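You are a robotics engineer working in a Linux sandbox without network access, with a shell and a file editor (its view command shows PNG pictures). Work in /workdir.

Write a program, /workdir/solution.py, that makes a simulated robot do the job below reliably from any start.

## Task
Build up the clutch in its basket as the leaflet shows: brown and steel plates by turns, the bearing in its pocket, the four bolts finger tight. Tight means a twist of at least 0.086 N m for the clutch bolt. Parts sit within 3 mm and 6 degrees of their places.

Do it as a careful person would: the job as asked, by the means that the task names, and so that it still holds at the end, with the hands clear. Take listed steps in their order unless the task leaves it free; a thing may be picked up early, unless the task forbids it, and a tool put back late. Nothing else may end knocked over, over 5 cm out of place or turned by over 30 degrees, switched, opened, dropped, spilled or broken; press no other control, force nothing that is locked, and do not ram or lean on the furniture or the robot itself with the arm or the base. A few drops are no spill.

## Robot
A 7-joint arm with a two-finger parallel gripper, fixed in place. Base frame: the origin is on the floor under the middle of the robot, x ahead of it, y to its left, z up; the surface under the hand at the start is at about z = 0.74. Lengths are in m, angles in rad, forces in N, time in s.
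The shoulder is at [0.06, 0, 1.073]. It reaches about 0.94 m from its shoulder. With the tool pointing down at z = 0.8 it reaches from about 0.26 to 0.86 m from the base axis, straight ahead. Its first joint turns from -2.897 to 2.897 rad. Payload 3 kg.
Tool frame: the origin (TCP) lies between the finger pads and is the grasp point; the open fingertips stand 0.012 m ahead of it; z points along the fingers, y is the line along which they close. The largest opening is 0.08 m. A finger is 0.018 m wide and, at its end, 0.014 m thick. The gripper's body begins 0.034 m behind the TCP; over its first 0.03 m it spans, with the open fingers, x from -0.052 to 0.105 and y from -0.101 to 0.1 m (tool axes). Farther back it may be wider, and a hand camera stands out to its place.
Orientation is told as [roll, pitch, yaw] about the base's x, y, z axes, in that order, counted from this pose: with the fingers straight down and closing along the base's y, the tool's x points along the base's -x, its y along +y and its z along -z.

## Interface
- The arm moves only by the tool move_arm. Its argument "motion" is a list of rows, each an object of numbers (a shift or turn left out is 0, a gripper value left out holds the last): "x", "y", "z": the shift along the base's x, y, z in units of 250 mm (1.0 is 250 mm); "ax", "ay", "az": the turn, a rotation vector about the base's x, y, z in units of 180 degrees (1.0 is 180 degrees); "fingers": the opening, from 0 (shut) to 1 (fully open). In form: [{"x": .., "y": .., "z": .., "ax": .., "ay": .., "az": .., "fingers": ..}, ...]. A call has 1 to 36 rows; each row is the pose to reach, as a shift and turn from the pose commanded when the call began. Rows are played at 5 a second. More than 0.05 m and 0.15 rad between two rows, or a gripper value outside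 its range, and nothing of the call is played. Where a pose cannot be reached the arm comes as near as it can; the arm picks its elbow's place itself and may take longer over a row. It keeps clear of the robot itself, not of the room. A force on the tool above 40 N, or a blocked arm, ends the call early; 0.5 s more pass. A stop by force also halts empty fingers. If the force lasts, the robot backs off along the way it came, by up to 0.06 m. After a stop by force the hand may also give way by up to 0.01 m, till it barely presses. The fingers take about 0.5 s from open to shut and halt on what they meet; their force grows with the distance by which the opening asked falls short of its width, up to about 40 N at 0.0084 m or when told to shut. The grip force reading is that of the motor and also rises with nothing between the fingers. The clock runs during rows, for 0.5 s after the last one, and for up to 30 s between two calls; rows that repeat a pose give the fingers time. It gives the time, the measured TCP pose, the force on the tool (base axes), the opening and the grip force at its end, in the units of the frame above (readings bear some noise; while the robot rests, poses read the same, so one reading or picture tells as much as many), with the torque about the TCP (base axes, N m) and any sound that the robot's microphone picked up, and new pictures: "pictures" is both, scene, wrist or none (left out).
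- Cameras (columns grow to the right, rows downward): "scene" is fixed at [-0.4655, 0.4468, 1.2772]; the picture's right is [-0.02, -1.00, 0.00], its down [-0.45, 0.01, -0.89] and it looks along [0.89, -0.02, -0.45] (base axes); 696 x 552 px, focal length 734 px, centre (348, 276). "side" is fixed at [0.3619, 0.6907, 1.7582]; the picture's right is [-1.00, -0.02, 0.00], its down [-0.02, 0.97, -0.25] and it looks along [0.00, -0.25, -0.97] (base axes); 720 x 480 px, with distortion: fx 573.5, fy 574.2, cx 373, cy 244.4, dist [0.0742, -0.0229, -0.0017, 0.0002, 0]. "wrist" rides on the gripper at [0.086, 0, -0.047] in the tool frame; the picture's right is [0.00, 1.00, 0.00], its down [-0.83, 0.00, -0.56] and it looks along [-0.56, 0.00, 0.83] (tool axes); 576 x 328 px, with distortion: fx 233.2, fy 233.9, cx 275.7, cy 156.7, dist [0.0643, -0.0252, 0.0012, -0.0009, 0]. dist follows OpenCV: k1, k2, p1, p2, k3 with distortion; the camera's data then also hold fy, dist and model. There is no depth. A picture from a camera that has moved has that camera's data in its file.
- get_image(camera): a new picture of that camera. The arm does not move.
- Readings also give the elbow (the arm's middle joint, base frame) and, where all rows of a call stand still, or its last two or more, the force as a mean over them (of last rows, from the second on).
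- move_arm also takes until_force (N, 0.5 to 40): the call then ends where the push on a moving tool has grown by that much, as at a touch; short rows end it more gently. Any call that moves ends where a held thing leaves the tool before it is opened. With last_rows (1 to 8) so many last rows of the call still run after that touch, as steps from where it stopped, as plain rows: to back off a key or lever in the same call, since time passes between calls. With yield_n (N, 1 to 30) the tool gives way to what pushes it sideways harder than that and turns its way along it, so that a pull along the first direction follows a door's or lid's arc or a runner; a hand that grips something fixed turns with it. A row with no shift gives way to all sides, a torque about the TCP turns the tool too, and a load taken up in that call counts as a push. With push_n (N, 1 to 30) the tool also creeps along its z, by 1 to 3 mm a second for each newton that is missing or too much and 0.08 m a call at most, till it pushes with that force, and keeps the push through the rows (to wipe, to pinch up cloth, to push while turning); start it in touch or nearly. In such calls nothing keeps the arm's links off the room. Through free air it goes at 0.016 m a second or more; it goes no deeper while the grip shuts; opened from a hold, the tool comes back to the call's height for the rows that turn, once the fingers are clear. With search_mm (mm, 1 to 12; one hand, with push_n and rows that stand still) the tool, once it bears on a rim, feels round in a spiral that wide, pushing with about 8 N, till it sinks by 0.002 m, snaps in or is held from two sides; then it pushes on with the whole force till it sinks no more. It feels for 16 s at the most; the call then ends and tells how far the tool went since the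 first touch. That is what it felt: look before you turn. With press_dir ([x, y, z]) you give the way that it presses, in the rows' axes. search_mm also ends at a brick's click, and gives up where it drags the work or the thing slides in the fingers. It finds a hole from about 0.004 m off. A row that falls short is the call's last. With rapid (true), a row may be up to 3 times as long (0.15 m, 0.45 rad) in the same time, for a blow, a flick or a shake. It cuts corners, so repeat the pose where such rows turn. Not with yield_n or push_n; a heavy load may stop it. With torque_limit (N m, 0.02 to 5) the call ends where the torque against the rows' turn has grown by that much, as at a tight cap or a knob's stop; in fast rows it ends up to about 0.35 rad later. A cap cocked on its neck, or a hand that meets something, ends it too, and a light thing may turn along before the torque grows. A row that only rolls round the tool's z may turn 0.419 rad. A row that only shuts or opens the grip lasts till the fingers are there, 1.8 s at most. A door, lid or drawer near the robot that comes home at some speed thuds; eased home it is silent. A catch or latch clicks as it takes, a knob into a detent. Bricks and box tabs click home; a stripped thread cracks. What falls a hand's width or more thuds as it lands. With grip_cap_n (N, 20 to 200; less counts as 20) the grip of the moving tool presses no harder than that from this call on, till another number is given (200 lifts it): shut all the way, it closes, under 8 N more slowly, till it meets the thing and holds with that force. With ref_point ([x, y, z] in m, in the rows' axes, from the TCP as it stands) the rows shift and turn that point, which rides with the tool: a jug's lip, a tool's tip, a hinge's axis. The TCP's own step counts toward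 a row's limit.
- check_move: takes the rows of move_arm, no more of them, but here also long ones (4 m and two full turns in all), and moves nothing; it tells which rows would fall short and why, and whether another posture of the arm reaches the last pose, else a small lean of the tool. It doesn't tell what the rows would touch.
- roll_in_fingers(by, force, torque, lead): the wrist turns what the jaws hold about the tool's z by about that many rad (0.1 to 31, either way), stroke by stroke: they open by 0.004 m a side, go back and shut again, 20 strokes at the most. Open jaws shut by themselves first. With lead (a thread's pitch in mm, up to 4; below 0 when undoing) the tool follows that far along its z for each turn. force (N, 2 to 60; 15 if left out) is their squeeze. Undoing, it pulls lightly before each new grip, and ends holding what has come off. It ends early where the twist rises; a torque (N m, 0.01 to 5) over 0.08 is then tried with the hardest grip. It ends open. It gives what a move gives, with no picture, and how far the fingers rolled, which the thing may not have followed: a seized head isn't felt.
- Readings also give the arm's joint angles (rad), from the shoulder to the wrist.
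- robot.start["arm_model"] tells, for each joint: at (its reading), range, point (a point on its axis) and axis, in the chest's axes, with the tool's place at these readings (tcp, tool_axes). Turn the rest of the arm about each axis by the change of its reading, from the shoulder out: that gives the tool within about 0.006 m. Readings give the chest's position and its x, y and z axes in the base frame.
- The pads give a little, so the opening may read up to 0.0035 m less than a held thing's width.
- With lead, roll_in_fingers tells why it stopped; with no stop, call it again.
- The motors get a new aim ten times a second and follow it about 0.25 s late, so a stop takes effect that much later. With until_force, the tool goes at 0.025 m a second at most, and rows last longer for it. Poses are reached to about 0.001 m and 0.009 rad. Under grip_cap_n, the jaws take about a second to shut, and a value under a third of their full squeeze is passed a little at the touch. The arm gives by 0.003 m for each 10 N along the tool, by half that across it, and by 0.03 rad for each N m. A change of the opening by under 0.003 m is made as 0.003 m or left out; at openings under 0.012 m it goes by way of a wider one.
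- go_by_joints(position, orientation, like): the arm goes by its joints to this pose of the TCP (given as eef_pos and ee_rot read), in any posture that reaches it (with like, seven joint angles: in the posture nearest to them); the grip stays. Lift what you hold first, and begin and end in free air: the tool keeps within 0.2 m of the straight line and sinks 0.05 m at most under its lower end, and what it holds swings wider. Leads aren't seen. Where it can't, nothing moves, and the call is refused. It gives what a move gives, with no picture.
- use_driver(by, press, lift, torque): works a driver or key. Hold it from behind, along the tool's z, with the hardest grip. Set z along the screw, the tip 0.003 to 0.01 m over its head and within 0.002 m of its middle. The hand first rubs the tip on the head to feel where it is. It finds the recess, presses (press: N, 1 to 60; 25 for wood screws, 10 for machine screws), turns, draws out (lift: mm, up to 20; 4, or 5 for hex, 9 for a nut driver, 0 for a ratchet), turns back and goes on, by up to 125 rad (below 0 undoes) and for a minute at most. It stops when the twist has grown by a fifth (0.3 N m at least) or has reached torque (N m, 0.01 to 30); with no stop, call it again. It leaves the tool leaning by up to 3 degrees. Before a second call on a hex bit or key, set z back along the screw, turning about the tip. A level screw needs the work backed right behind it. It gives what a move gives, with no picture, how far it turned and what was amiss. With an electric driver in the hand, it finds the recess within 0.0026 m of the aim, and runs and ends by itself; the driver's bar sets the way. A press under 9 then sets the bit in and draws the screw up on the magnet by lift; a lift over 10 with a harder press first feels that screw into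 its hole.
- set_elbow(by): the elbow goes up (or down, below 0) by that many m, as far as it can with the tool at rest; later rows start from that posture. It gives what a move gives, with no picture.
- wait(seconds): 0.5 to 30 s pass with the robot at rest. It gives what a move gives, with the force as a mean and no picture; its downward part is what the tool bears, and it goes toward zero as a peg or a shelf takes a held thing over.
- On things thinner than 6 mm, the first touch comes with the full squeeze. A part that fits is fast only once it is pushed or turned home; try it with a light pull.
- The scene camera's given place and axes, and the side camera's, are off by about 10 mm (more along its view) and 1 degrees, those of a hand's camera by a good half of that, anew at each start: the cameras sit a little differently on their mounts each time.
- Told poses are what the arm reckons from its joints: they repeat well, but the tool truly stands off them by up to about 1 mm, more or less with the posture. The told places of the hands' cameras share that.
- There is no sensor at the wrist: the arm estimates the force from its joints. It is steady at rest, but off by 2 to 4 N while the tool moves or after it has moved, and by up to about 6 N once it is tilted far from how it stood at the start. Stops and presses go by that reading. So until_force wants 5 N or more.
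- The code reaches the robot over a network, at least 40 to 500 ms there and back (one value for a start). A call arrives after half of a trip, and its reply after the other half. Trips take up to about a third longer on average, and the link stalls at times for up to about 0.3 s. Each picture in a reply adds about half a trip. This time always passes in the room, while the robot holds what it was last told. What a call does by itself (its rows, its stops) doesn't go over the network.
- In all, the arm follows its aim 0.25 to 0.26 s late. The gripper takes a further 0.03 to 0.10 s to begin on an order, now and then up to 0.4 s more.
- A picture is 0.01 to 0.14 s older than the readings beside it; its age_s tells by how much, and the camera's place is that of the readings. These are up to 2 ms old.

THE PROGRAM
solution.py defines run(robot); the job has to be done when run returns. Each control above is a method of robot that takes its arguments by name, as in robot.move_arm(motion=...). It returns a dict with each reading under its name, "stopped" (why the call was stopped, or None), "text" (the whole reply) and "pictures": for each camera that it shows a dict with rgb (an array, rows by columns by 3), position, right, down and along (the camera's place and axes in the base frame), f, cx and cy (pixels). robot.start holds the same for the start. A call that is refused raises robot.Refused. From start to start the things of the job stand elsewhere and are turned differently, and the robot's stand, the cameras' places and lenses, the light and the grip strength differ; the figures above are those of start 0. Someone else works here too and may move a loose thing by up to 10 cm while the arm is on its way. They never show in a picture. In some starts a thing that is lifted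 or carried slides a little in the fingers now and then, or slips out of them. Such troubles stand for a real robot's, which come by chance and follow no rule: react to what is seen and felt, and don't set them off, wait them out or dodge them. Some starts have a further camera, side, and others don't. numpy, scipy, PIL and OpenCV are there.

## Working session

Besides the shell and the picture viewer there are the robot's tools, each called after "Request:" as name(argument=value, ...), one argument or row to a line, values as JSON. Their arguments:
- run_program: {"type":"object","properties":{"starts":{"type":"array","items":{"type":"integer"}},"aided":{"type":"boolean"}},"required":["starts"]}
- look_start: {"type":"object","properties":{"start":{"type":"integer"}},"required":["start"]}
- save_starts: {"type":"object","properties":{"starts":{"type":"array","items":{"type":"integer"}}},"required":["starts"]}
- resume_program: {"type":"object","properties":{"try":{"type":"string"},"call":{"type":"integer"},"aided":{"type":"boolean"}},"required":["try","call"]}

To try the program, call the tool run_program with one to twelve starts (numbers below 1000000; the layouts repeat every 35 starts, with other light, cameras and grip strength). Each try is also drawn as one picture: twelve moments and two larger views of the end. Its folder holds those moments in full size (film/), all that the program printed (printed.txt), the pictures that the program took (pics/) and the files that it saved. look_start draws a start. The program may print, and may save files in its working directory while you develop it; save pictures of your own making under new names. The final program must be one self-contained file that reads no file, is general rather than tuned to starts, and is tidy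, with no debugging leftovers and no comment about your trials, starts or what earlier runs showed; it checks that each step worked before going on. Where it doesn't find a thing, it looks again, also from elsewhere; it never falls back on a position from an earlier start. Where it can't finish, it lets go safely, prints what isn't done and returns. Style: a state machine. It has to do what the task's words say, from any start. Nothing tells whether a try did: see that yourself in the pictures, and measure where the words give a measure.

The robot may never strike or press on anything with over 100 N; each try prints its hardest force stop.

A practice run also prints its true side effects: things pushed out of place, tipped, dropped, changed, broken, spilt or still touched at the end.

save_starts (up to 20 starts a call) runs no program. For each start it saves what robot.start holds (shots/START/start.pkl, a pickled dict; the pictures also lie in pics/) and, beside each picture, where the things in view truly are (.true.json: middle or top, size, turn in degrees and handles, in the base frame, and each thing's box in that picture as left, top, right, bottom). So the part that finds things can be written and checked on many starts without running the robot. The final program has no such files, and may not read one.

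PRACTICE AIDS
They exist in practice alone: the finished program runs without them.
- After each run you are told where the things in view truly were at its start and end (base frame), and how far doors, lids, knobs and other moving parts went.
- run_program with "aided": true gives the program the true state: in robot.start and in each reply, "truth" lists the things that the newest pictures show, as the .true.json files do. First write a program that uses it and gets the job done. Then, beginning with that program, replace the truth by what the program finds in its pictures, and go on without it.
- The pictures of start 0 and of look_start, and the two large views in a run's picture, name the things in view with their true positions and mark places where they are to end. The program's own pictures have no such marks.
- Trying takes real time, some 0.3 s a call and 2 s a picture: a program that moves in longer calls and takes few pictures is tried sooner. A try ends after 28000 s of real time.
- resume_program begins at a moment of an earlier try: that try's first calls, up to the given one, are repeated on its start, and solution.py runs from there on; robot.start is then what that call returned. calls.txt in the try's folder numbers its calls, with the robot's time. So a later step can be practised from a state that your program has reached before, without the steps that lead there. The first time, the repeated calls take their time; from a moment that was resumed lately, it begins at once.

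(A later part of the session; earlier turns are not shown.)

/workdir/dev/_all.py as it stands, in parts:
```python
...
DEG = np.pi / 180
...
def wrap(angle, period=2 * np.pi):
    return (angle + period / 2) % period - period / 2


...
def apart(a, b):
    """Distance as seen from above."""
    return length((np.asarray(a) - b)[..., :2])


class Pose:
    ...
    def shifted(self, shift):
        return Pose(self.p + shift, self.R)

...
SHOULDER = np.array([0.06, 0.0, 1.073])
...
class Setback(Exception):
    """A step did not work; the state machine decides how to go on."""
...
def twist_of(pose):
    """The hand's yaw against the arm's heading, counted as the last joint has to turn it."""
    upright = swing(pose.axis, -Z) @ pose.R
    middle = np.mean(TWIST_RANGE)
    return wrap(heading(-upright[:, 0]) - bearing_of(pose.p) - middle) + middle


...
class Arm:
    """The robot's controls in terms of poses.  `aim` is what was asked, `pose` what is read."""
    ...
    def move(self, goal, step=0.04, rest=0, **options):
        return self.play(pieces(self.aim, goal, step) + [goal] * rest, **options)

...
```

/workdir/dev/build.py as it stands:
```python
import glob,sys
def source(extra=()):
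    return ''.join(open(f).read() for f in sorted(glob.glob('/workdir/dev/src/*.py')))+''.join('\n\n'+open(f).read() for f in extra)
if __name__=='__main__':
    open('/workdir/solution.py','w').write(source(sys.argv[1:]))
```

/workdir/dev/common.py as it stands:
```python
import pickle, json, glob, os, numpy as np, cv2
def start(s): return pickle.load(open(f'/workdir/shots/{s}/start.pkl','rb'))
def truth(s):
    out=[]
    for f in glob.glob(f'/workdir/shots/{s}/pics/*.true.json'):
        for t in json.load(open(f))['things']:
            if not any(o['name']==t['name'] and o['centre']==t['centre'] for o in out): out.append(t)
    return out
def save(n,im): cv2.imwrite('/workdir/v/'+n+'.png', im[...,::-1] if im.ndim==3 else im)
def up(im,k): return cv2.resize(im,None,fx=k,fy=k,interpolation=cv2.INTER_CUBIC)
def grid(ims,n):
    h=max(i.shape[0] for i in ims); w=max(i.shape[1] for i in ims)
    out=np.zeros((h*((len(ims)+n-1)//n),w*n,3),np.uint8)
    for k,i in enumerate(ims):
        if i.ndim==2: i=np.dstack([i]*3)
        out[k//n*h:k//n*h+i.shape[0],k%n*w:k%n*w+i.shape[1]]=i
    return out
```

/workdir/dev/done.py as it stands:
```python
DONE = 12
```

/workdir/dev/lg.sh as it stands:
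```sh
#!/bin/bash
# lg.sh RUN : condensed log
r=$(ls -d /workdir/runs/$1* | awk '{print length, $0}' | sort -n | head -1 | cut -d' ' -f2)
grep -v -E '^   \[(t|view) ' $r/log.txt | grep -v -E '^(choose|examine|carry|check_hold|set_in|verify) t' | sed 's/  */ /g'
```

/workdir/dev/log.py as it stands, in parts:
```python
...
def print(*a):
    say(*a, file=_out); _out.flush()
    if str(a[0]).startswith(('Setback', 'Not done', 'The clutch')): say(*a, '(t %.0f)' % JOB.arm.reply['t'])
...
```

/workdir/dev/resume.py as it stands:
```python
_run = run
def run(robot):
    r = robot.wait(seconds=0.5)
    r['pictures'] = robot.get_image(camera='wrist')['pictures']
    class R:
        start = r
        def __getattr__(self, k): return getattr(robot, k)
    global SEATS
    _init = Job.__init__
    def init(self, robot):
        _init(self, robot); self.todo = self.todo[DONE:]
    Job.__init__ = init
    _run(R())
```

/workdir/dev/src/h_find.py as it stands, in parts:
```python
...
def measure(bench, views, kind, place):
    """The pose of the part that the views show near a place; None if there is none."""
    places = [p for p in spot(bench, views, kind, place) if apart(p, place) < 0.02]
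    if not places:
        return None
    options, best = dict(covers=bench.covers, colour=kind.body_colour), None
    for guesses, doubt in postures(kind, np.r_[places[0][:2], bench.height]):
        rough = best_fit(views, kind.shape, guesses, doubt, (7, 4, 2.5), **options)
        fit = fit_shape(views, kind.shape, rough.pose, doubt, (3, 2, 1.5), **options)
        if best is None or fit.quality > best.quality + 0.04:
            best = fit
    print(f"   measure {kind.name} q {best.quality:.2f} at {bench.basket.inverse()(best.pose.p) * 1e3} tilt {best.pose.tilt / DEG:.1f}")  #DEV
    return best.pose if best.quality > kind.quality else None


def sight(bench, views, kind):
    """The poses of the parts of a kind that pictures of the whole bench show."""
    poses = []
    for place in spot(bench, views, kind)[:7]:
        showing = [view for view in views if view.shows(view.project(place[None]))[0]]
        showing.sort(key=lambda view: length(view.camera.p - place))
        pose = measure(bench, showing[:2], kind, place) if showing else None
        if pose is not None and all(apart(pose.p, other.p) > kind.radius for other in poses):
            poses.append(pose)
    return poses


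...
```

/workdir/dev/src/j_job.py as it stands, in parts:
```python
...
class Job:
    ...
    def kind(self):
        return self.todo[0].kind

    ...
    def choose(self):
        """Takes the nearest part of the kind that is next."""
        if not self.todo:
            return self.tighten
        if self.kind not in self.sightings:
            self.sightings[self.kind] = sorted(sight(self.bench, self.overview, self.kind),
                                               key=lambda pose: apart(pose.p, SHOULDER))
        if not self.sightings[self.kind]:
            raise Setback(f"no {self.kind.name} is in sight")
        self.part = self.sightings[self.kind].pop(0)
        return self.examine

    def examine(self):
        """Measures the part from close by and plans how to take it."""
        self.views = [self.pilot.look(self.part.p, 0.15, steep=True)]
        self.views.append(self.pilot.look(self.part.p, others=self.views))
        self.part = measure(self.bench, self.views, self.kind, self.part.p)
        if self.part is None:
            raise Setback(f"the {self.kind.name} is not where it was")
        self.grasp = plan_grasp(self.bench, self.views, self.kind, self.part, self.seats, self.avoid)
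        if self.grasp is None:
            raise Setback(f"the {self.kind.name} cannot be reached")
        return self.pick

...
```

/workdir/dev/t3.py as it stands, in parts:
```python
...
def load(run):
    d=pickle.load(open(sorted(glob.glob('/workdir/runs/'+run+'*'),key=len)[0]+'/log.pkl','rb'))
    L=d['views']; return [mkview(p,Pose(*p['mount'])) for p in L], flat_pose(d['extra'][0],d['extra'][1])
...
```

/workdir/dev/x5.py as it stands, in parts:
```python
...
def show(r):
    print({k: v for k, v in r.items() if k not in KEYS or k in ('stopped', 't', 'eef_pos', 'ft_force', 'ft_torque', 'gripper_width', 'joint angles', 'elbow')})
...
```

Request:
resume_program(
  try="020_start3",
  call=395,
)

```text
start 3: the program ran to its end; ended at 909 s after 169 calls; force stops 0; side effects: none; picture: runs/021_start3/film.png
truly, at the start (base frame, m): friction plate middle [0.216, 0.34, 0.752], turned -42.0 degrees; steel plate middle [0.374, 0.188, 0.751], turned -49.0 degrees; friction plate middle [0.054, 0.5, 0.752], turned -45.0 degrees; steel plate middle [0.466, 0.275, 0.751], turned -46.0 degrees; friction plate middle [0.156, 0.601, 0.752], turned -45.0 degrees; steel plate middle [0.573, 0.379, 0.75], turned -57.0 degrees; friction plate middle [0.243, 0.688, 0.752], turned -45.0 degrees; pressure plate middle [0.432, 0.551, 0.749], turned -122.0 degrees; clutch spring middle [0.382, 0.685, 0.752], turned -71.0 degrees; clutch spring middle [0.29, 0.556, 0.752], turned -142.0 degrees; clutch spring middle [0.352, 0.625, 0.752], turned 41.0 degrees; clutch spring middle [0.52, 0.464, 0.752], turned -7.0 degrees; lifter plate middle [0.185, 0.469, 0.743], turned -45.0 degrees; release bearing middle [0.292, 0.26, 0.745], turned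 -86.0 degrees; clutch bolt middle [0.326, 0.355, 0.748], turned -10.0 degrees; clutch bolt middle [0.374, 0.375, 0.748], turned -9.0 degrees
truly, at the end (base frame, m): friction plate middle [0.315, 0.446, 0.767], turned 45.0 degrees; steel plate middle [0.315, 0.446, 0.77], turned -90.0 degrees; friction plate middle [0.314, 0.445, 0.772], turned -45.0 degrees; steel plate middle [0.314, 0.446, 0.775], turned -45.0 degrees; friction plate middle [0.315, 0.446, 0.777], turned -45.0 degrees; steel plate middle [0.315, 0.446, 0.78], turned -44.0 degrees; pressure plate middle [0.315, 0.446, 0.794], turned -45.0 degrees; clutch spring middle [0.34, 0.447, 0.801], turned -26.0 degrees; clutch spring middle [0.315, 0.422, 0.801], turned 40.0 degrees; clutch spring middle [0.315, 0.471, 0.801], turned 9.0 degrees; lifter plate middle [0.315, 0.447, 0.816], turned -45.0 degrees; release bearing middle [0.315, 0.447, 0.82], turned -37.0 degrees; clutch bolt middle [0.326, 0.355, 0.748], turned -10.0 degrees; clutch bolt middle [0.374, 0.375, 0.748], turned -9.0 degrees; clutch bolt middle [0.438, 0.373, 0.748], turned -127.0 degrees; clutch bolt middle [0.417, 0.432, 0.748], turned 163.0 degrees
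Setback: the bearing has been moved (t 758)
Setback: the bolt is not where it was (t 838)
Setback: the bolt is not where it was (t 873)
Setback: the bolt is not where it was (t 909)
Not done: bolt, bolt, bolt, bolt (t 909)
```

```bash
cd /workdir/dev; ./lg.sh 021; cat sheet.py
```

```text
find_basket t 656
survey t 690
 measure lifter plate q 0.82 at [-75.32 107.14 6.77] tilt 0.1
 measure lifter plate q 0.89 at [-75.62 107.09 6.29] tilt 0.1
 grasp cost 0.58 own 0.35 final True twist 59 lean 10 r 486 yaw 90 room 54 obstruction 0.16 tips 1.3
pick t 722
 hover q 0.89 n 156 moved [ 0.38 0.02 -0.15 -1.07 -0.19 1.45]
 release at [ 0. 0. 79.], twist 74
 in hand q 0.68 n 131 moved [-0.49 0.1 0.23 -2.88 12.32 1.64]
 off by [-0.27 0.37 -0.18 0.08 -0.94 -4.92]
 part at [-0.51 0.02 79.12]
 seated q 0.82 n 156 off [-0.15 -0.56 0.6 -0.53 -0.56 -0.42]
 measure bearing q 0.91 at [-146.82 -116.05 8.79] tilt 0.1
 measure bearing q 0.27 at [-45.93 -50.35 13.09] tilt 27.6
 measure bearing q 0.22 at [248.58 65.89 20.05] tilt 0.0
 measure bearing q 0.19 at [ 250.85 -221.6 10.16] tilt 0.0
 measure bearing q 0.20 at [249.01 33.37 20.01] tilt 0.0
 measure bearing q 0.18 at [ 247.09 -170.64 19.95] tilt 0.0
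 measure bearing q 0.19 at [ 250.3 -201.47 10.14] tilt 0.0
 measure bearing q 0.85 at [-146.97 -115.98 9.95] tilt 0.0
 grasp cost 0.43 own 0.35 final True twist 14 lean 10 r 350 yaw 18 room 34 obstruction 0.00 tips 5.4
pick t 753
 hover q 0.01 n 80 moved [ 0.09 -0.01 0.01 -0.01 -0.01 -0. ]
Setback: the bearing has been moved
recover t 758
survey t 760
 measure bearing q 0.84 at [-213.61 -114.46 9.47] tilt 0.1
 measure bearing q 0.21 at [249.34 30.99 20.04] tilt 0.0
 measure bearing q 0.28 at [ 246.74 -214.3 17.63] tilt 27.5
 measure bearing q 0.21 at [-52.78 -46.83 10.12] tilt 0.0
 measure bearing q 0.23 at [ 246.02 -176.77 19.92] tilt 0.0
 measure bearing q 0.20 at [ 49.6 -46.36 10.27] tilt 0.0
 measure bearing q 0.28 at [249.24 72.96 20.04] tilt 0.0
 measure bearing q 0.90 at [-213.25 -114.66 9.47] tilt 0.0
 grasp cost 0.79 own 0.70 final True twist 24 lean 20 r 283 yaw 29 room 34 obstruction 0.00 tips 5.0
pick t 792
 hover q 0.73 n 80 moved [ 0.04 0. 0.09 0.29 -0.1 -0. ]
 release at [ 0. 0. 85.], twist 60
 in hand q 0.62 n 70 moved [ 0.83 -0.02 -0.75 3.69 -9.58 1.52]
 off by [-0.43 -0.5 -0.34 -4.33 0.12 -4.83]
 part at [-0.05 -0.29 87.26]
 searched, part at [ 0.88 0.18 85.56]
 seated q 0.80 n 80 off [ 0.35 0.23 1.1 -0.02 0.11 0. ]
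 measure bolt q 0.64 at [ 61.86 -81.94 7.46] tilt 99.4
 measure bolt q 0.57 at [ -7.25 -92.91 6.62] tilt 96.8
 measure bolt q 0.61 at [-55.79 -73.53 7.53] tilt 104.7
 measure bolt q 0.43 at [ 35.01 -138.98 6.96] tilt 103.2
 measure bolt q 0.38 at [-239.8 -141.59 15.56] tilt 0.1
 measure bolt q 0.12 at [-239.26 113.91 7.39] tilt 99.4
 measure bolt q 0.16 at [-238.57 -182.2 7.42] tilt 99.0
Setback: the bolt is not where it was
recover t 838
survey t 840
 measure bolt q 0.56 at [ 61.7 -81.69 8.14] tilt 98.3
 measure bolt q 0.58 at [ -7.23 -92.72 6.15] tilt 95.6
 measure bolt q 0.59 at [-55.49 -73.4 7.43] tilt 105.3
 measure bolt q 0.38 at [ 35.08 -139.18 7.37] tilt 102.8
 measure bolt q 0.35 at [-239.41 -147.08 15.56] tilt 0.2
 measure bolt q 0.17 at [-239.51 -16.09 15.57] tilt 0.3
 measure bolt q 0.20 at [-238.31 -205.64 7.35] tilt 99.3
Setback: the bolt is not where it was
recover t 873
survey t 875
 measure bolt q 0.61 at [ 61.94 -81.98 7.62] tilt 101.6
 measure bolt q 0.53 at [ -7.27 -92.91 6.13] tilt 96.0
 measure bolt q 0.59 at [-55.76 -73.68 7.78] tilt 107.1
 measure bolt q 0.36 at [ 34.95 -139.42 7.86] tilt 102.8
 measure bolt q 0.35 at [-239.59 -146.67 15.56] tilt 0.2
 measure bolt q 0.12 at [-239.26 -21.03 7.59] tilt 99.0
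 measure bolt q 0.18 at [-238.56 -188.01 7.53] tilt 100.1
Setback: the bolt is not where it was
recover t 909
give_up t 909
Not done: bolt, bolt, bolt, bolt
real time 339
from common import *
import sys
run=sorted(glob.glob('/workdir/runs/*'))[-1] if sys.argv[1]=='-' else glob.glob('/workdir/runs/'+sys.argv[1])[0]
L=pickle.load(open(run+'/log.pkl','rb'))['views']
idx=[]
for a in sys.argv[2].split(','):
    idx+=list(range(*map(int,a.split(':')))) if ':' in a else [int(a)]
k=float(sys.argv[3]) if len(sys.argv)>3 else 1
box=list(map(int,sys.argv[4].split(','))) if len(sys.argv)>4 else [0,0,576,328]
ims=[]
for i in idx:
    if i>=len(L): break
    im=L[i]['rgb'][box[1]:box[3],box[0]:box[2]]; im=np.clip(up(im,k)*min(1.6,100/np.median(L[i]['rgb'][...,1])),0,255).astype(np.uint8)
    cv2.putText(im,str(i),(3,18),0,.6,(255,255,0),2); ims.append(im)
save('a',grid(ims,min(len(ims),max(1,1750//ims[0].shape[1]))))
```

View /workdir/runs/021_start3/film.png

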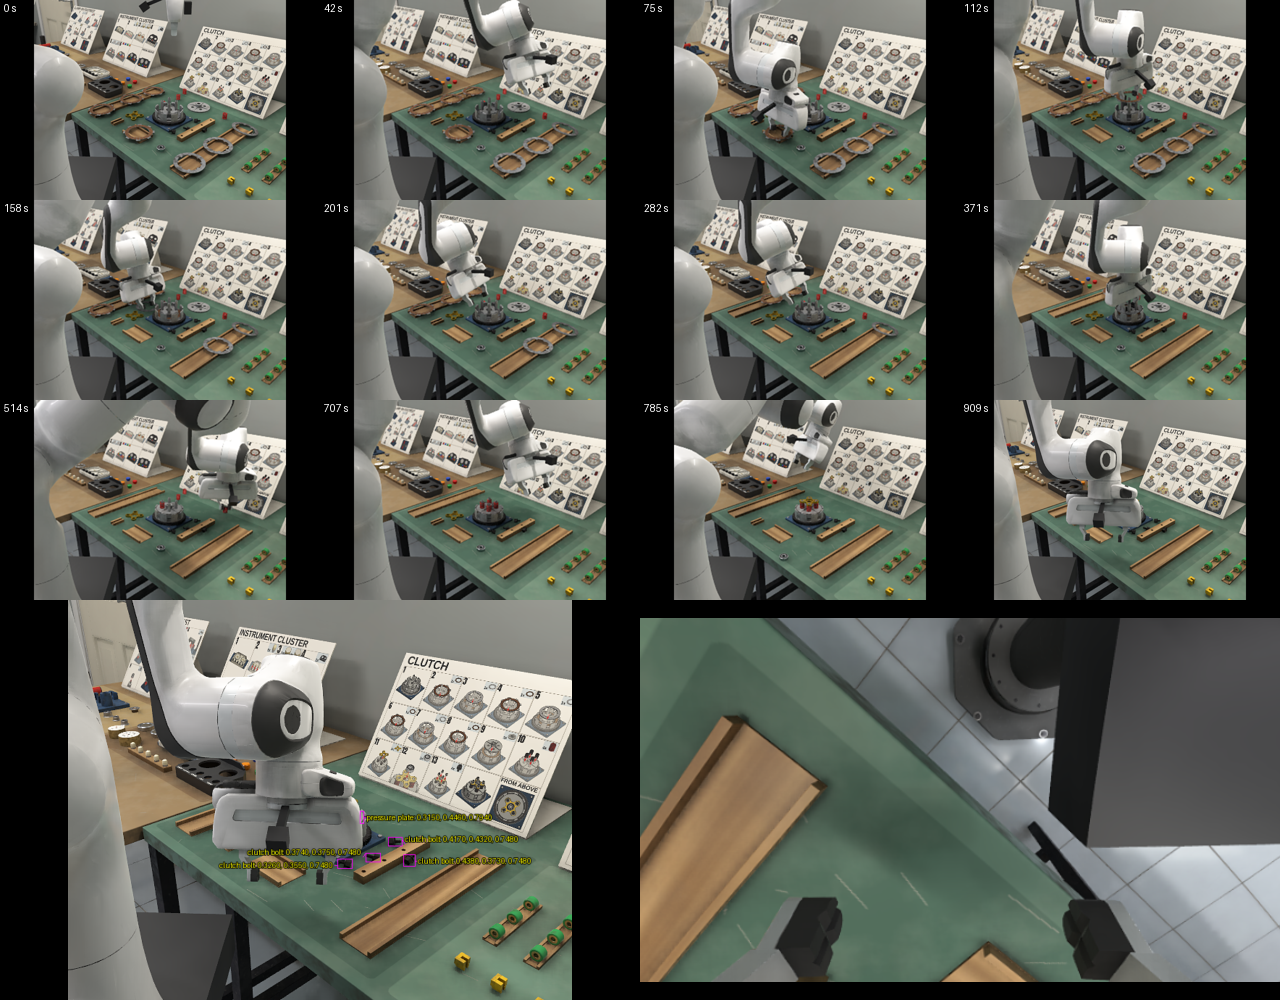

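```bash
cd /workdir/dev; cat > ed.py <<'E'
def sub(f,a,b):
    f='/workdir/dev/src/'+f
    s=open(f).read(); assert s.count(a)==1,(f,a,s.count(a)); open(f,'w').write(s.replace(a,b))
E
python3 - <<'E'
from ed import sub
sub('h_find.py','''    return best.pose if best.quality > kind.quality else None
''','''    return best if best.quality > kind.quality else None
''')
sub('h_find.py','"""The pose of the part that the views show near a place; None if there is none."""','"""The fit of the part that the views show near a place; None if there is none."""')
sub('h_find.py','''def sight(bench, views, kind):
    """The poses of the parts of a kind that pictures of the whole bench show."""
    poses = []
''','''def sight(bench, views, kind, count):
    """The poses of up to `count` parts that pictures of the whole bench show, the nearest first."""
    fits = []
''')
sub('h_find.py','''        pose = measure(bench, showing[:2], kind, place) if showing else None
        if pose is not None and all(apart(pose.p, other.p) > kind.radius for other in poses):
            poses.append(pose)
    return poses
''','''        fit = measure(bench, showing[:2], kind, place) if showing else None
        if fit is not None and all(apart(fit.pose.p, other.pose.p) > kind.radius for other in fits):
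            fits.append(fit)
    best = sorted(fits, key=lambda fit: -fit.quality)[:count]
    return sorted((fit.pose for fit in best), key=lambda pose: apart(pose.p, SHOULDER))
''')
sub('j_job.py','''            self.sightings[self.kind] = sorted(sight(self.bench, self.overview, self.kind),
                                               key=lambda pose: apart(pose.p, SHOULDER))
''','''            count = sum(seat.kind is self.kind for seat in self.todo)
            self.sightings[self.kind] = sight(self.bench, self.overview, self.kind, count)
''')
sub('j_job.py','''        self.part = measure(self.bench, self.views, self.kind, self.part.p)
        if self.part is None:
            raise Setback(f"the {self.kind.name} is not where it was")
''','''        fit = measure(self.bench, self.views, self.kind, self.part.p)
        if fit is None:
            raise Setback(f"the {self.kind.name} is not where it was")
        self.part = fit.pose
''')
E
echo "DONE = 14" > done.py; python3 build.py log.py resume.py done.py; grep -n -A12 "seated q 0.80" /workdir/runs/021_start3/log.txt | head -5; awk '$2>820 && $2<845' /workdir/runs/021_start3/calls.txt
```

```text
143:   seated q 0.80 n 80 off [ 0.35  0.23  1.1  -0.02  0.11  0.  ]
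144-choose t 829
145-   measure bolt q 0.64 at [ 61.86 -81.94   7.46] tilt 99.4
146-   measure bolt q 0.57 at [ -7.25 -92.91   6.62] tilt 96.8
147-   measure bolt q 0.61 at [-55.79 -73.53   7.53] tilt 104.7
503 823.4 s move_arm
504 824.7 s move_arm
505 826.4 s move_arm
506 826.6 s check_move
507 828.9 s move_arm
508 829.1 s get_image
509 831.4 s check_move
510 835.1 s move_arm
511 835.3 s get_image
512 835.6 s check_move
513 837.5 s move_arm
514 837.7 s get_image
515 839.5 s move_arm
516 839.8 s check_move
517 844.3 s move_arm
518 844.5 s get_image
519 844.9 s check_move
```

Request:
resume_program(
  try="021_start3",
  call=507,
)

```text
start 3: the program ran to its end; ended at 2076 s after 361 calls; force stops 0; side effects: none; picture: runs/022_start3/film.png
truly, at the start (base frame, m): friction plate middle [0.216, 0.34, 0.752], turned -42.0 degrees; steel plate middle [0.374, 0.188, 0.751], turned -49.0 degrees; friction plate middle [0.054, 0.5, 0.752], turned -45.0 degrees; steel plate middle [0.466, 0.275, 0.751], turned -46.0 degrees; friction plate middle [0.156, 0.601, 0.752], turned -45.0 degrees; steel plate middle [0.573, 0.379, 0.75], turned -57.0 degrees; friction plate middle [0.243, 0.688, 0.752], turned -45.0 degrees; pressure plate middle [0.432, 0.551, 0.749], turned -122.0 degrees; clutch spring middle [0.382, 0.685, 0.752], turned -71.0 degrees; clutch spring middle [0.29, 0.556, 0.752], turned -142.0 degrees; clutch spring middle [0.352, 0.625, 0.752], turned 41.0 degrees; clutch spring middle [0.52, 0.464, 0.752], turned -7.0 degrees; lifter plate middle [0.185, 0.469, 0.743], turned -45.0 degrees; release bearing middle [0.292, 0.26, 0.745], turned -86.0 degrees; clutch bolt middle [0.326, 0.355, 0.748], turned -10.0 degrees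; clutch bolt middle [0.374, 0.375, 0.748], turned -9.0 degrees
truly, at the end (base frame, m): friction plate middle [0.315, 0.446, 0.767], turned 45.0 degrees; friction plate middle [0.314, 0.445, 0.772], turned -45.0 degrees; friction plate middle [0.314, 0.446, 0.777], turned -45.0 degrees; friction plate middle [0.314, 0.447, 0.782], turned -45.0 degrees; pressure plate middle [0.314, 0.447, 0.793], turned -45.0 degrees; clutch spring middle [0.339, 0.446, 0.801], turned -27.0 degrees; clutch spring middle [0.289, 0.447, 0.801], turned -173.0 degrees; clutch spring middle [0.314, 0.422, 0.801], turned 40.0 degrees; clutch spring middle [0.314, 0.471, 0.801], turned 9.0 degrees; lifter plate middle [0.314, 0.446, 0.816], turned -45.0 degrees; release bearing middle [0.314, 0.446, 0.82], turned -9.0 degrees; clutch bolt middle [0.315, 0.471, 0.818], turned -27.0 degrees; clutch bolt middle [0.315, 0.421, 0.818], turned -37.0 degrees; clutch bolt middle [0.29, 0.446, 0.818], turned -20.0 degrees; clutch bolt middle [0.34, 0.446, 0.818], turned -28.0 degrees; green lens middle [0.128, 0.746, 0.748], turned -45.0 degrees
Setback: the bolt has been moved (t 1182)
Setback: no way leads to the bolt (t 2024)
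Setback: no way leads to the bolt (t 2050)
Setback: no way leads to the bolt (t 2075)
Not done:  (t 2075)
```

```bash
cd /workdir/dev; ./lg.sh 022
```

```text
find_basket t 830
survey t 861
 measure bolt q 0.62 at [ 61.28 -82.9 7.78] tilt 105.4
 measure bolt q 0.62 at [-55.29 -72.68 6.58] tilt 99.4
 measure bolt q 0.53 at [ -7.57 -93.93 8.12] tilt 91.6
 measure bolt q 0.41 at [ 34.38 -139.59 7.93] tilt 103.2
 measure bolt q 0.16 at [-240.67 -63.69 7.74] tilt 99.2
 measure bolt q 0.16 at [-240.67 -63.69 7.74] tilt 99.2
 measure bolt q 0.15 at [-240.55 -18.32 7.62] tilt 99.4
 measure bolt q 0.60 at [-55.9 -72.49 7.52] tilt 100.8
 grasp cost 4.54 own 1.47 final False twist 87 lean 20 r 445 yaw 94 room 25 obstruction 0.00 tips 1.5
pick t 897
 hover q 0.24 n 52 moved [ 0.47 0.58 0.01 0. -0.63 3.37]
put_down t 909
 measure bolt q 0.47 at [132.02 123.71 7.79] tilt 93.0
 grasp cost 1.12 own 0.21 final True twist 87 lean 12 r 678 yaw 108 room 22 obstruction 0.00 tips 1.4
pick t 926
 hover q 0.52 n 44 moved [-0.19 0. 0.13 0.07 0.19 -1.81]
 release at [ 0. 0. 92.], twist -75
 in hand q 0.28 n 15 moved [-0.19 0.2 -0.17 -0.04 1.74 -0.36]
 off by [ 0.28 -0.17 -0.1 -2.06 2.32 1.38]
 part at [-0.74 0.18 91.31]
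centre_bolt t 950
 release at [17.68 17.68 79.4 ], twist 43
 in hand q 0.49 n 29 moved [-0.19 -0.04 0.03 8.05 -2.34 -0.06]
 off by [ 0.29 0.11 -0.3 -0. -0. 1.52]
 part at [17.78 17.15 84.9 ]
run_down t 976
 {'stopped': None, 't': 1033.4, 'eef_pos': [0.3147, 0.4714, 0.8376], 'ft_force': [-2.0, 1.0, -0.8], 'fingers rolled': 13.998, 'strokes': 6}
 {'stopped': None, 't': 1095.3, 'eef_pos': [0.3142, 0.4716, 0.8373], 'ft_force': [-1.3, 1.1, -0.5], 'fingers rolled': 11.188, 'strokes': 8}
 {'stopped': 'the twist at the wrist rose to the torque asked for', 't': 1164.7, 'eef_pos': [0.3139, 0.4709, 0.8368], 'ft_force': [-1.4, 0.6, -1.9], 'fingers rolled': 10.193, 'strokes': 7}
 seated q 0.58 n 43 off [ 0.42 0.13 -0.81 -0.09 -0.05 0. ]
 measure bolt q 0.53 at [ -7.58 -92.97 7.1 ] tilt 107.2
 grasp cost 4.60 own 1.52 final False twist 91 lean 0 r 491 yaw 96 room 25 obstruction 0.00 tips 1.5
pick t 1175
 hover q 0.15 n 61 moved [ 0.15 -0.1 -0.03 0.12 -0.3 2.89]
Setback: the bolt has been moved
recover t 1182
survey t 1184
 measure bolt q 0.61 at [ 61.37 -82.92 7.2 ] tilt 99.9
 measure bolt q 0.47 at [ -8.07 -93.28 7.17] tilt 98.6
 measure bolt q 0.44 at [ 34.51 -139.45 7.7 ] tilt 104.8
 measure bolt q 0.31 at [-238.73 116.75 15.56] tilt 0.2
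 measure bolt q 0.15 at [-238.19 278.43 15.55] tilt 0.0
 measure bolt q 0.12 at [-239.32 -20.92 7.64] tilt 100.4
 measure bolt q 0.25 at [-241. -180.2 15.57] tilt 0.1
 measure bolt q 0.55 at [ -7.79 -92.78 7.48] tilt 106.7
 grasp cost 4.81 own 1.75 final False twist 76 lean 0 r 491 yaw 81 room 28 obstruction 0.00 tips 1.5
pick t 1218
 hover q 0.20 n 62 moved [-0.13 0.29 0.08 0.07 -0.48 2.55]
put_down t 1233
 measure bolt q 0.50 at [137.6 -63.55 7.54] tilt 95.7
 grasp cost 1.11 own 0.21 final True twist 95 lean 12 r 638 yaw 101 room 22 obstruction 0.00 tips 1.3
pick t 1249
 hover q 0.33 n 46 moved [-0.2 -0.24 0.04 -0.09 -0.12 -0.44]
 release at [ 0. 0. 92.], twist -74
 in hand q 0.34 n 16 moved [-0.48 0.22 -0.82 -0.22 2.42 -4.51]
 off by [ 0.12 0.35 0.02 -0.74 -1.28 -2.42]
 part at [ 0.56 -0.2 92.61]
centre_bolt t 1275
 release at [-17.68 -17.68 79.4 ], twist 46
 in hand q 0.38 n 29 moved [-0.68 -0.15 -0.18 1.17 2.65 -0.07]
 off by [-0.14 -0. -0.2 0. -0. 1.52]
 part at [-17.99 -17.79 84.8 ]
run_down t 1300
 {'stopped': None, 't': 1357.4, 'eef_pos': [0.3144, 0.4213, 0.8374], 'ft_force': [-3.2, 1.1, 0.3], 'fingers rolled': 13.998, 'strokes': 6}
 {'stopped': None, 't': 1422.3, 'eef_pos': [0.3143, 0.4213, 0.837], 'ft_force': [-2.9, 1.6, -1.5], 'fingers rolled': 10.524, 'strokes': 9}
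 {'stopped': 'the twist at the wrist rose to the torque asked for', 't': 1485.7, 'eef_pos': [0.3144, 0.4212, 0.8367], 'ft_force': [-1.3, 2.6, -0.4], 'fingers rolled': 11.502, 'strokes': 8}
 seated q 0.61 n 43 off [ 0.15 0.12 -0.93 0.02 -0.07 0. ]
 measure bolt q 0.45 at [ 33.8 -139.29 7.85] tilt 93.0
 grasp cost 4.83 own 1.73 final False twist 98 lean 0 r 531 yaw 97 room 29 obstruction 0.02 tips 1.5
pick t 1496
 hover q 0.32 n 61 moved [ 0.03 0.33 0.04 0.61 -0.51 2.94]
put_down t 1510
 measure bolt q 0.55 at [140.63 -64.48 7.25] tilt 100.1
 grasp cost 1.09 own 0.21 final True twist 91 lean 12 r 640 yaw 96 room 22 obstruction 0.00 tips 1.1
pick t 1530
 hover q 0.24 n 48 moved [-0.31 0.18 0.11 -0.05 -0.21 2.87]
 release at [ 0. 0. 92.], twist -75
 in hand q 0.26 n 15 moved [-0.46 -0.46 -0.82 -0.12 1.5 0.82]
 off by [ 0.14 0.31 0.05 -0.64 -3.1 -1.35]
 part at [ 0.55 -0.11 91.72]
centre_bolt t 1557
 release at [-17.68 17.68 79.4 ], twist 42
 in hand q 0.46 n 29 moved [-0.26 -0.05 0.16 7.86 -1.77 0.01]
 off by [-0.36 -0.48 -0.2 -0. -0. 1.52]
 part at [-17.32 17.64 84.9 ]
run_down t 1582
 {'stopped': None, 't': 1639.1, 'eef_pos': [0.2895, 0.4463, 0.8373], 'ft_force': [-2.2, 0.3, 0.1], 'fingers rolled': 13.998, 'strokes': 6}
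 {'stopped': None, 't': 1693.1, 'eef_pos': [0.2891, 0.4466, 0.8369], 'ft_force': [-1.5, 0.8, -1.1], 'fingers rolled': 13.998, 'strokes': 6}
 {'stopped': 'the twist at the wrist rose to the torque asked for', 't': 1757.1, 'eef_pos': [0.2895, 0.4462, 0.8372], 'ft_force': [-2.3, 2.6, -0.5], 'fingers rolled': 8.186, 'strokes': 8}
 seated q 0.65 n 44 off [ 0.04 0.12 -0.06 -0.11 0.02 -0. ]
 measure bolt q 0.50 at [ 61.65 -82.37 6.99] tilt 96.5
 grasp cost 3.12 own 0.00 final False twist 114 lean 0 r 558 yaw 120 room 21 obstruction 0.00 tips 1.5
pick t 1771
 hover q 0.30 n 48 moved [ 0.15 0.03 -0.03 -0.02 -0.08 -0.05]
put_down t 1784
 measure bolt q 0.49 at [135.43 63.76 6.84] tilt 103.2
 grasp cost 1.20 own 0.21 final True twist -36 lean 12 r 654 yaw -19 room 22 obstruction 0.00 tips 0.9
pick t 1800
 hover q 0.33 n 52 moved [-0.38 -0.1 -0.12 -0.37 0.17 5.86]
 release at [ 0. 0. 93.], twist -74
 in hand q 0.36 n 17 moved [-0.84 -0.08 -1.3 0.36 10.4 -3.79]
 off by [ 0.11 -0.04 -0.05 0.79 -3.33 -0.22]
 part at [ 0.28 -0.2 93.73]
centre_bolt t 1828
 release at [ 17.68 -17.68 79.4 ], twist 47
 in hand q 0.52 n 29 moved [-0.15 -0.09 0.19 2.98 -2.38 -0.03]
 off by [ 0.26 -0.32 -0.5 0.53 -1.93 1.53]
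 part at [ 17.91 -18.09 85.3 ]
run_down t 1854
 {'stopped': None, 't': 1910.0, 'eef_pos': [0.3395, 0.4461, 0.837], 'ft_force': [-1.3, 1.9, -0.6], 'fingers rolled': 13.998, 'strokes': 6}
 {'stopped': None, 't': 1974.2, 'eef_pos': [0.3395, 0.4462, 0.8371], 'ft_force': [-0.8, 1.9, 1.7], 'fingers rolled': 13.998, 'strokes': 7}
 {'stopped': 'the twist at the wrist rose to the torque asked for', 't': 2020.8, 'eef_pos': [0.3397, 0.4463, 0.8368], 'ft_force': [-1.6, 0.6, -1.4], 'fingers rolled': 9.896, 'strokes': 5}
 seated q 0.63 n 44 off [ 0.16 -0.32 0.05 0.17 0.36 -0. ]
tighten t 2024
Setback: no way leads to the bolt
recover t 2024
survey t 2027
tighten t 2050
Setback: no way leads to the bolt
recover t 2050
survey t 2053
tighten t 2075
Setback: no way leads to the bolt
recover t 2075
give_up t 2075
Not done: 
real time 2633
```

```bash
cd /workdir/runs/022_start3; ls -l --time-style=full-iso pics | awk '{print $7,$9}' | grep png | head -80 | cut -c1-8,19- | paste - - - - ; nproc; uptime; tail -22 log.txt | cut -c1-200
```

```text
00:00:00 562_wrist.png	00:00:00 565_wrist.png	00:00:00 567_wrist.png	00:00:00 569_wrist.png
00:00:00 571_wrist.png	00:00:00 574_wrist.png	00:00:00 576_wrist.png	00:00:00 578_wrist.png
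00:00:00 580_wrist.png	00:00:00 583_wrist.png	00:00:00 586_wrist.png	00:00:00 589_wrist.png
00:00:00 592_wrist.png	00:00:00 595_wrist.png	00:00:00 598_wrist.png	00:00:00 601_wrist.png
00:00:00 605_wrist.png	00:00:00 608_wrist.png	00:00:00 619_wrist.png	00:00:00 622_wrist.png
00:00:00 625_wrist.png	00:00:00 632_wrist.png	00:00:00 649_wrist.png	00:00:00 665_wrist.png
00:00:00 668_wrist.png	00:00:00 671_wrist.png	00:00:00 674_wrist.png	00:00:00 678_wrist.png
00:00:00 681_wrist.png	00:00:00 684_wrist.png	00:00:00 687_wrist.png	00:00:00 690_wrist.png
00:00:00 693_wrist.png	00:00:00 696_wrist.png	00:00:00 699_wrist.png	00:00:00 702_wrist.png
00:00:00 715_wrist.png	00:00:00 718_wrist.png	00:00:00 721_wrist.png	00:00:00 728_wrist.png
00:00:00 744_wrist.png	00:00:00 758_wrist.png	00:00:00 761_wrist.png	00:00:00 764_wrist.png
00:00:00 768_wrist.png	00:00:00 780_wrist.png	00:00:00 783_wrist.png	00:00:00 786_wrist.png
00:00:00 793_wrist.png	00:00:00 808_wrist.png	00:00:00 824_wrist.png	00:00:00 827_wrist.png
00:00:00 830_wrist.png	00:00:00 833_wrist.png	00:00:00 846_wrist.png	00:00:00 849_wrist.png
00:00:00 852_wrist.png	00:00:00 859_wrist.png	00:00:00 876_wrist.png	00:00:00 892_wrist.png
00:00:00 898_wrist.png	00:00:00 901_wrist.png	00:00:00 904_wrist.png	00:00:00 907_wrist.png
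00:00:00 910_wrist.png	00:00:00 913_wrist.png	00:00:00 919_wrist.png	00:00:00 922_wrist.png
00:00:00 925_wrist.png	00:00:00 928_wrist.png	00:00:00 931_wrist.png	00:00:00 934_wrist.png
2
 23:43:48 up  5:49,  0 users,  load average: 0.00, 0.00, 0.00
recover t 2050
   [t 2052.8 n5 p [276.8 651.9 929.1] err [0.  0.4 0.3 0.  0.  0. ] F [-0.6, 3.1, -0.2] w 79.5 g 0  ]
survey t 2053
   [t 2056.3 n13 p [123.7 510.  888.9] err [-0.   0.8  0.1  1.3 -1.5 -3.1] F [-1.1, 1.7, -0.6] w 79.5 g 0  ]
   [view 65]
   [t 2059.9 n12 p [259.7 370.1 889.1] err [-0.  -0.4  0.3 -2.5 -3.1  4.4] F [-1.8, 2.4, -2.1] w 79.5 g 0  ]
   [view 66]
   [t 2063.6 n12 p [390.8 225.1 889. ] err [-0.2  0.1  0.2 -1.4  2.2  0.6] F [-1.1, 2.7, 0.2] w 79.5 g 0  ]
   [view 67]
   [t 2067.5 n13 p [538.9 376.1 887.9] err [-0.   0.1 -0.9  2.1  4.9 -5.2] F [-0.7, 2.3, -0.8] w 79.5 g 0  ]
   [view 68]
   [t 2071.3 n12 p [423.9 529.2 889. ] err [ 0.4  0.2  0.2  0.4 -1.9 -0.1] F [0.8, 2.4, 0.3] w 79.5 g 0  ]
   [view 69]
   [t 2075.0 n12 p [276.6 651.2 888.7] err [-0.3 -0.5 -0.1  2.2 -5.7  3.4] F [-0.9, 2.3, -1.8] w 79.5 g 0  ]
   [view 70]
choose t 2075
tighten t 2075
Setback: no way leads to the bolt
recover t 2075
give_up t 2075
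Not done: 
real time 2633
```

View /workdir/runs/022_start3/film.png

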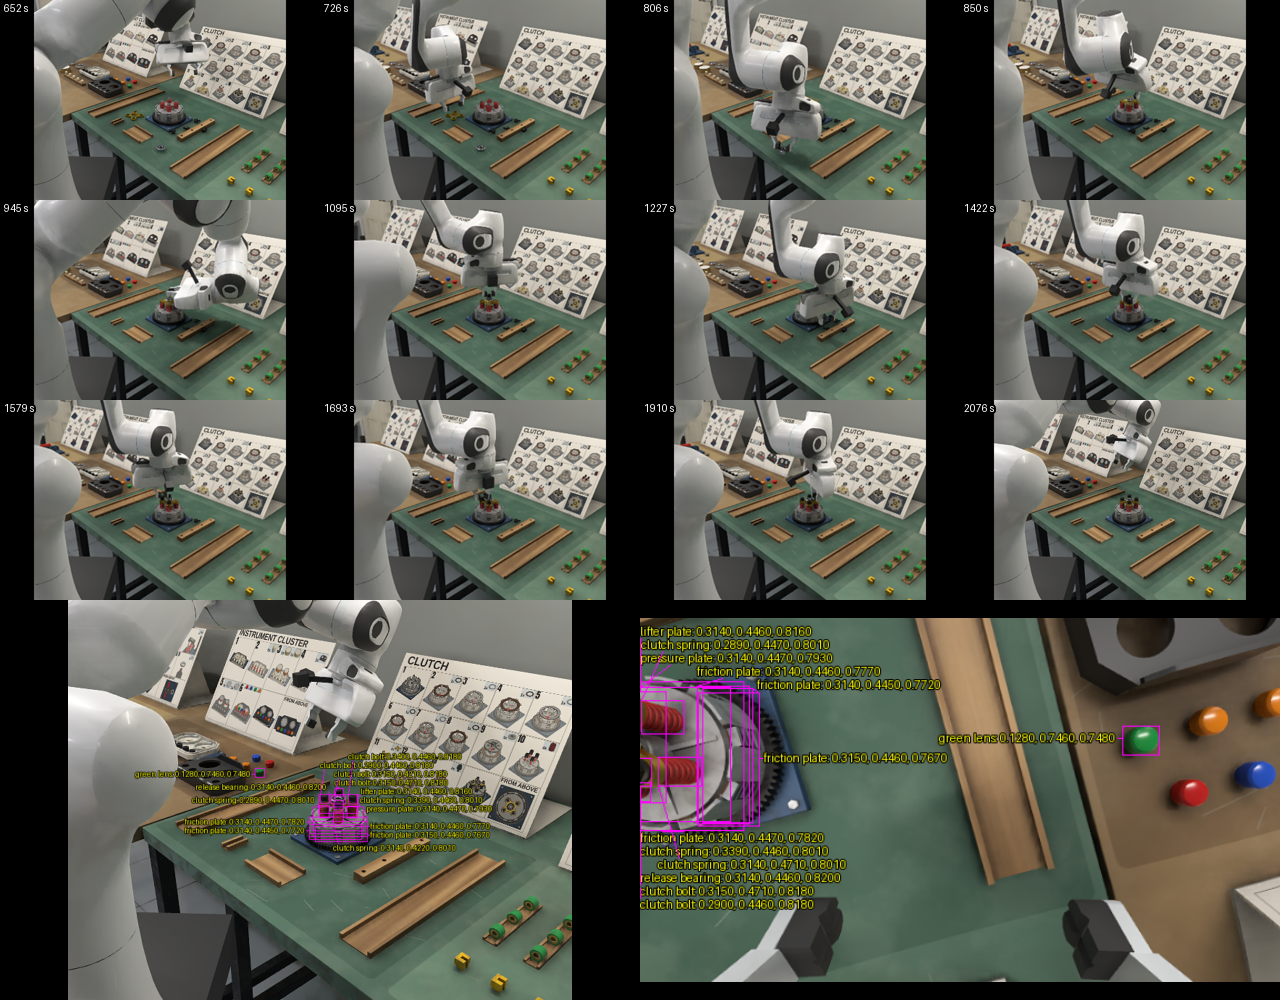

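```bash
cd /workdir/runs/022_start3; awk '$2>2015 && $2<2032' calls.txt; grep -n -B8 -A3 "tighten t 2024" log.txt | cut -c1-220; cd /workdir/dev; python3 - <<'E'
import pickle,numpy as np
L=pickle.load(open('/workdir/runs/022_start3/log.pkl','rb'))
print(L['extra'][:2])
for i in range(55,60): print(i,L['views'][i]['t'],L['views'][i]['q'])
E
grep -n "would fall" /workdir/runs/*/log.txt /workdir/runs/*/printed.txt | head -5 | cut -c1-400; cat x8.py | head -60
```

```text
820 2020.8 s roll_in_fingers
821 2022.3 s move_arm
822 2022.6 s check_move
823 2024.5 s move_arm
824 2024.8 s get_image
825 2025.3 s check_move
826 2025.7 s check_move
827 2027.4 s move_arm
828 2027.7 s check_move
829 2031.2 s move_arm
830 2031.4 s get_image
831 2031.8 s check_move
393-   {'stopped': None, 't': 1974.2, 'eef_pos': [0.3395, 0.4462, 0.8371], 'ft_force': [-0.8, 1.9, 1.7], 'fingers rolled': 13.998, 'strokes': 7}
394-   {'stopped': 'the twist at the wrist rose to the torque asked for', 't': 2020.8, 'eef_pos': [0.3397, 0.4463, 0.8368], 'ft_force': [-1.6, 0.6, -1.4], 'fingers rolled': 9.896, 'strokes': 5}
395-   [t 2022.3 n4 p [339.6 446.2 866.7] err [-0.1 -0.1 -0.1 -2.  -0.1  0.1] F [-1.9, 3.1, 0.0] w 19.1 g 0  ]
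396-verify t 2022
397-   [t 2024.5 n6 p [350.6 451.8 883.8] err [-0.4  0.1  0.3 -4.3  1.1 -1.5] F [-0.5, 2.0, -0.5] w 79.5 g 0  ]
398-   [view 58]
399-   seated q 0.63 n 44 off [ 0.16 -0.32  0.05  0.17  0.36 -0.  ]
400-choose t 2024
401:tighten t 2024
402-Setback: no way leads to the bolt
403-recover t 2024
404-   [t 2027.4 n5 p [351.2 451.5 923.4] err [ 0.6 -0.3 -0.4  0.   0.   0. ] F [-1.2, 1.7, -0.7] w 79.5 g 0  ]
(array([0.31417678, 0.44630251, 0.73989376]), np.float64(0.7897729316221891))
55 1806.5 [1.194, 0.696, -0.089, 1.908, -0.188, 0.38, 0.834]
56 1819.4 [0.274, 0.963, 0.45, 1.709, 0.756, 1.709, 0.611]
57 1847.1 [0.469, 0.326, 0.524, 2.3, -0.311, 0.578, -0.609]
58 2024.5 [1.168, 0.265, -0.164, 2.265, 0.07, 0.621, 0.724]
59 2031.2 [1.278, 0.396, 0.066, 2.0, 0.309, 1.213, 0.452]
/workdir/runs/009_start0/log.txt:49:0 would fall short: row 7, 8, 9, 10 (row 7: the arm is stretched; short by 0.002 m and 0.087 rad; no clear posture reaches the last pose from here)
/workdir/runs/009_start0/log.txt:50:45 would fall short: row 12 (row 12: the arm is stretched; short by 0.001 m and 0.175 rad; no clear posture reaches the last pose from here; it does with the tool turned by [0.0, 0.0, 0.524] rad about the base axes)
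/workdir/runs/009_start0/log.txt:54:180 would fall short: row 9, 10, 11, 12, 13, 14, 16, 17, 18 (row 9: joint 2, 7 at its end (1 is at the shoulder); short by 0.001 m and 0.314 rad; another posture of the arm reaches the last pose)
/workdir/runs/004_start0/printed.txt:71:{'stopped': None, 'text': 'would fall short: row 1 (row 1: the arm is stretched; short by 0.235 m and 0.0 rad; no clear posture reaches the last pose from here)', 'would fall short': 'row 1 (row 1: the arm is stretched; short by 0.235 m and 0.0 rad; no clear posture reaches the last pose from here)', 'pictures': {}}
def run(robot):
    arm = Arm(robot)
    basket = next(filter(None, (measure_basket(arm, b) for b in spot_basket(arm, 0.74))))
    bench = Bench(basket); pilot = Pilot(arm, bench)
    try:
        pilot.survey()
        say(len(LOG), round(bench.front * 1e3), round(bench.back * 1e3), round(bench.height * 1e3, 1), round(basket.yaw / DEG, 1))
    finally:
        dump((basket.p, basket.yaw, arm.mount.p, arm.mount.R))
```

```bash
cd /workdir/dev; cat > x9.py <<'E'
import time
def run(robot):
    t0 = time.time()
    arm = Arm(robot)
    tw = twist_of(arm.pose)
    out = []
    for unwrap in (0, 1):
        angles = np.linspace(0, 170 * DEG - tw, 30)[1:]
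        rows = [dict(az=float((a if unwrap else wrap(a)) / np.pi)) for a in angles]
        out.append(robot.check_move(motion=rows)['text'][:60])
    for k in range(4):
        arm.move(arm.aim.shifted(Z * 0.05 * (-1) ** k), rest=20)
    print(round(t0 % 10000), round(time.time() % 10000), round(tw / DEG), out, arm.reply['t'])
E
python3 build.py x9.py
```

```text
(no output)
```

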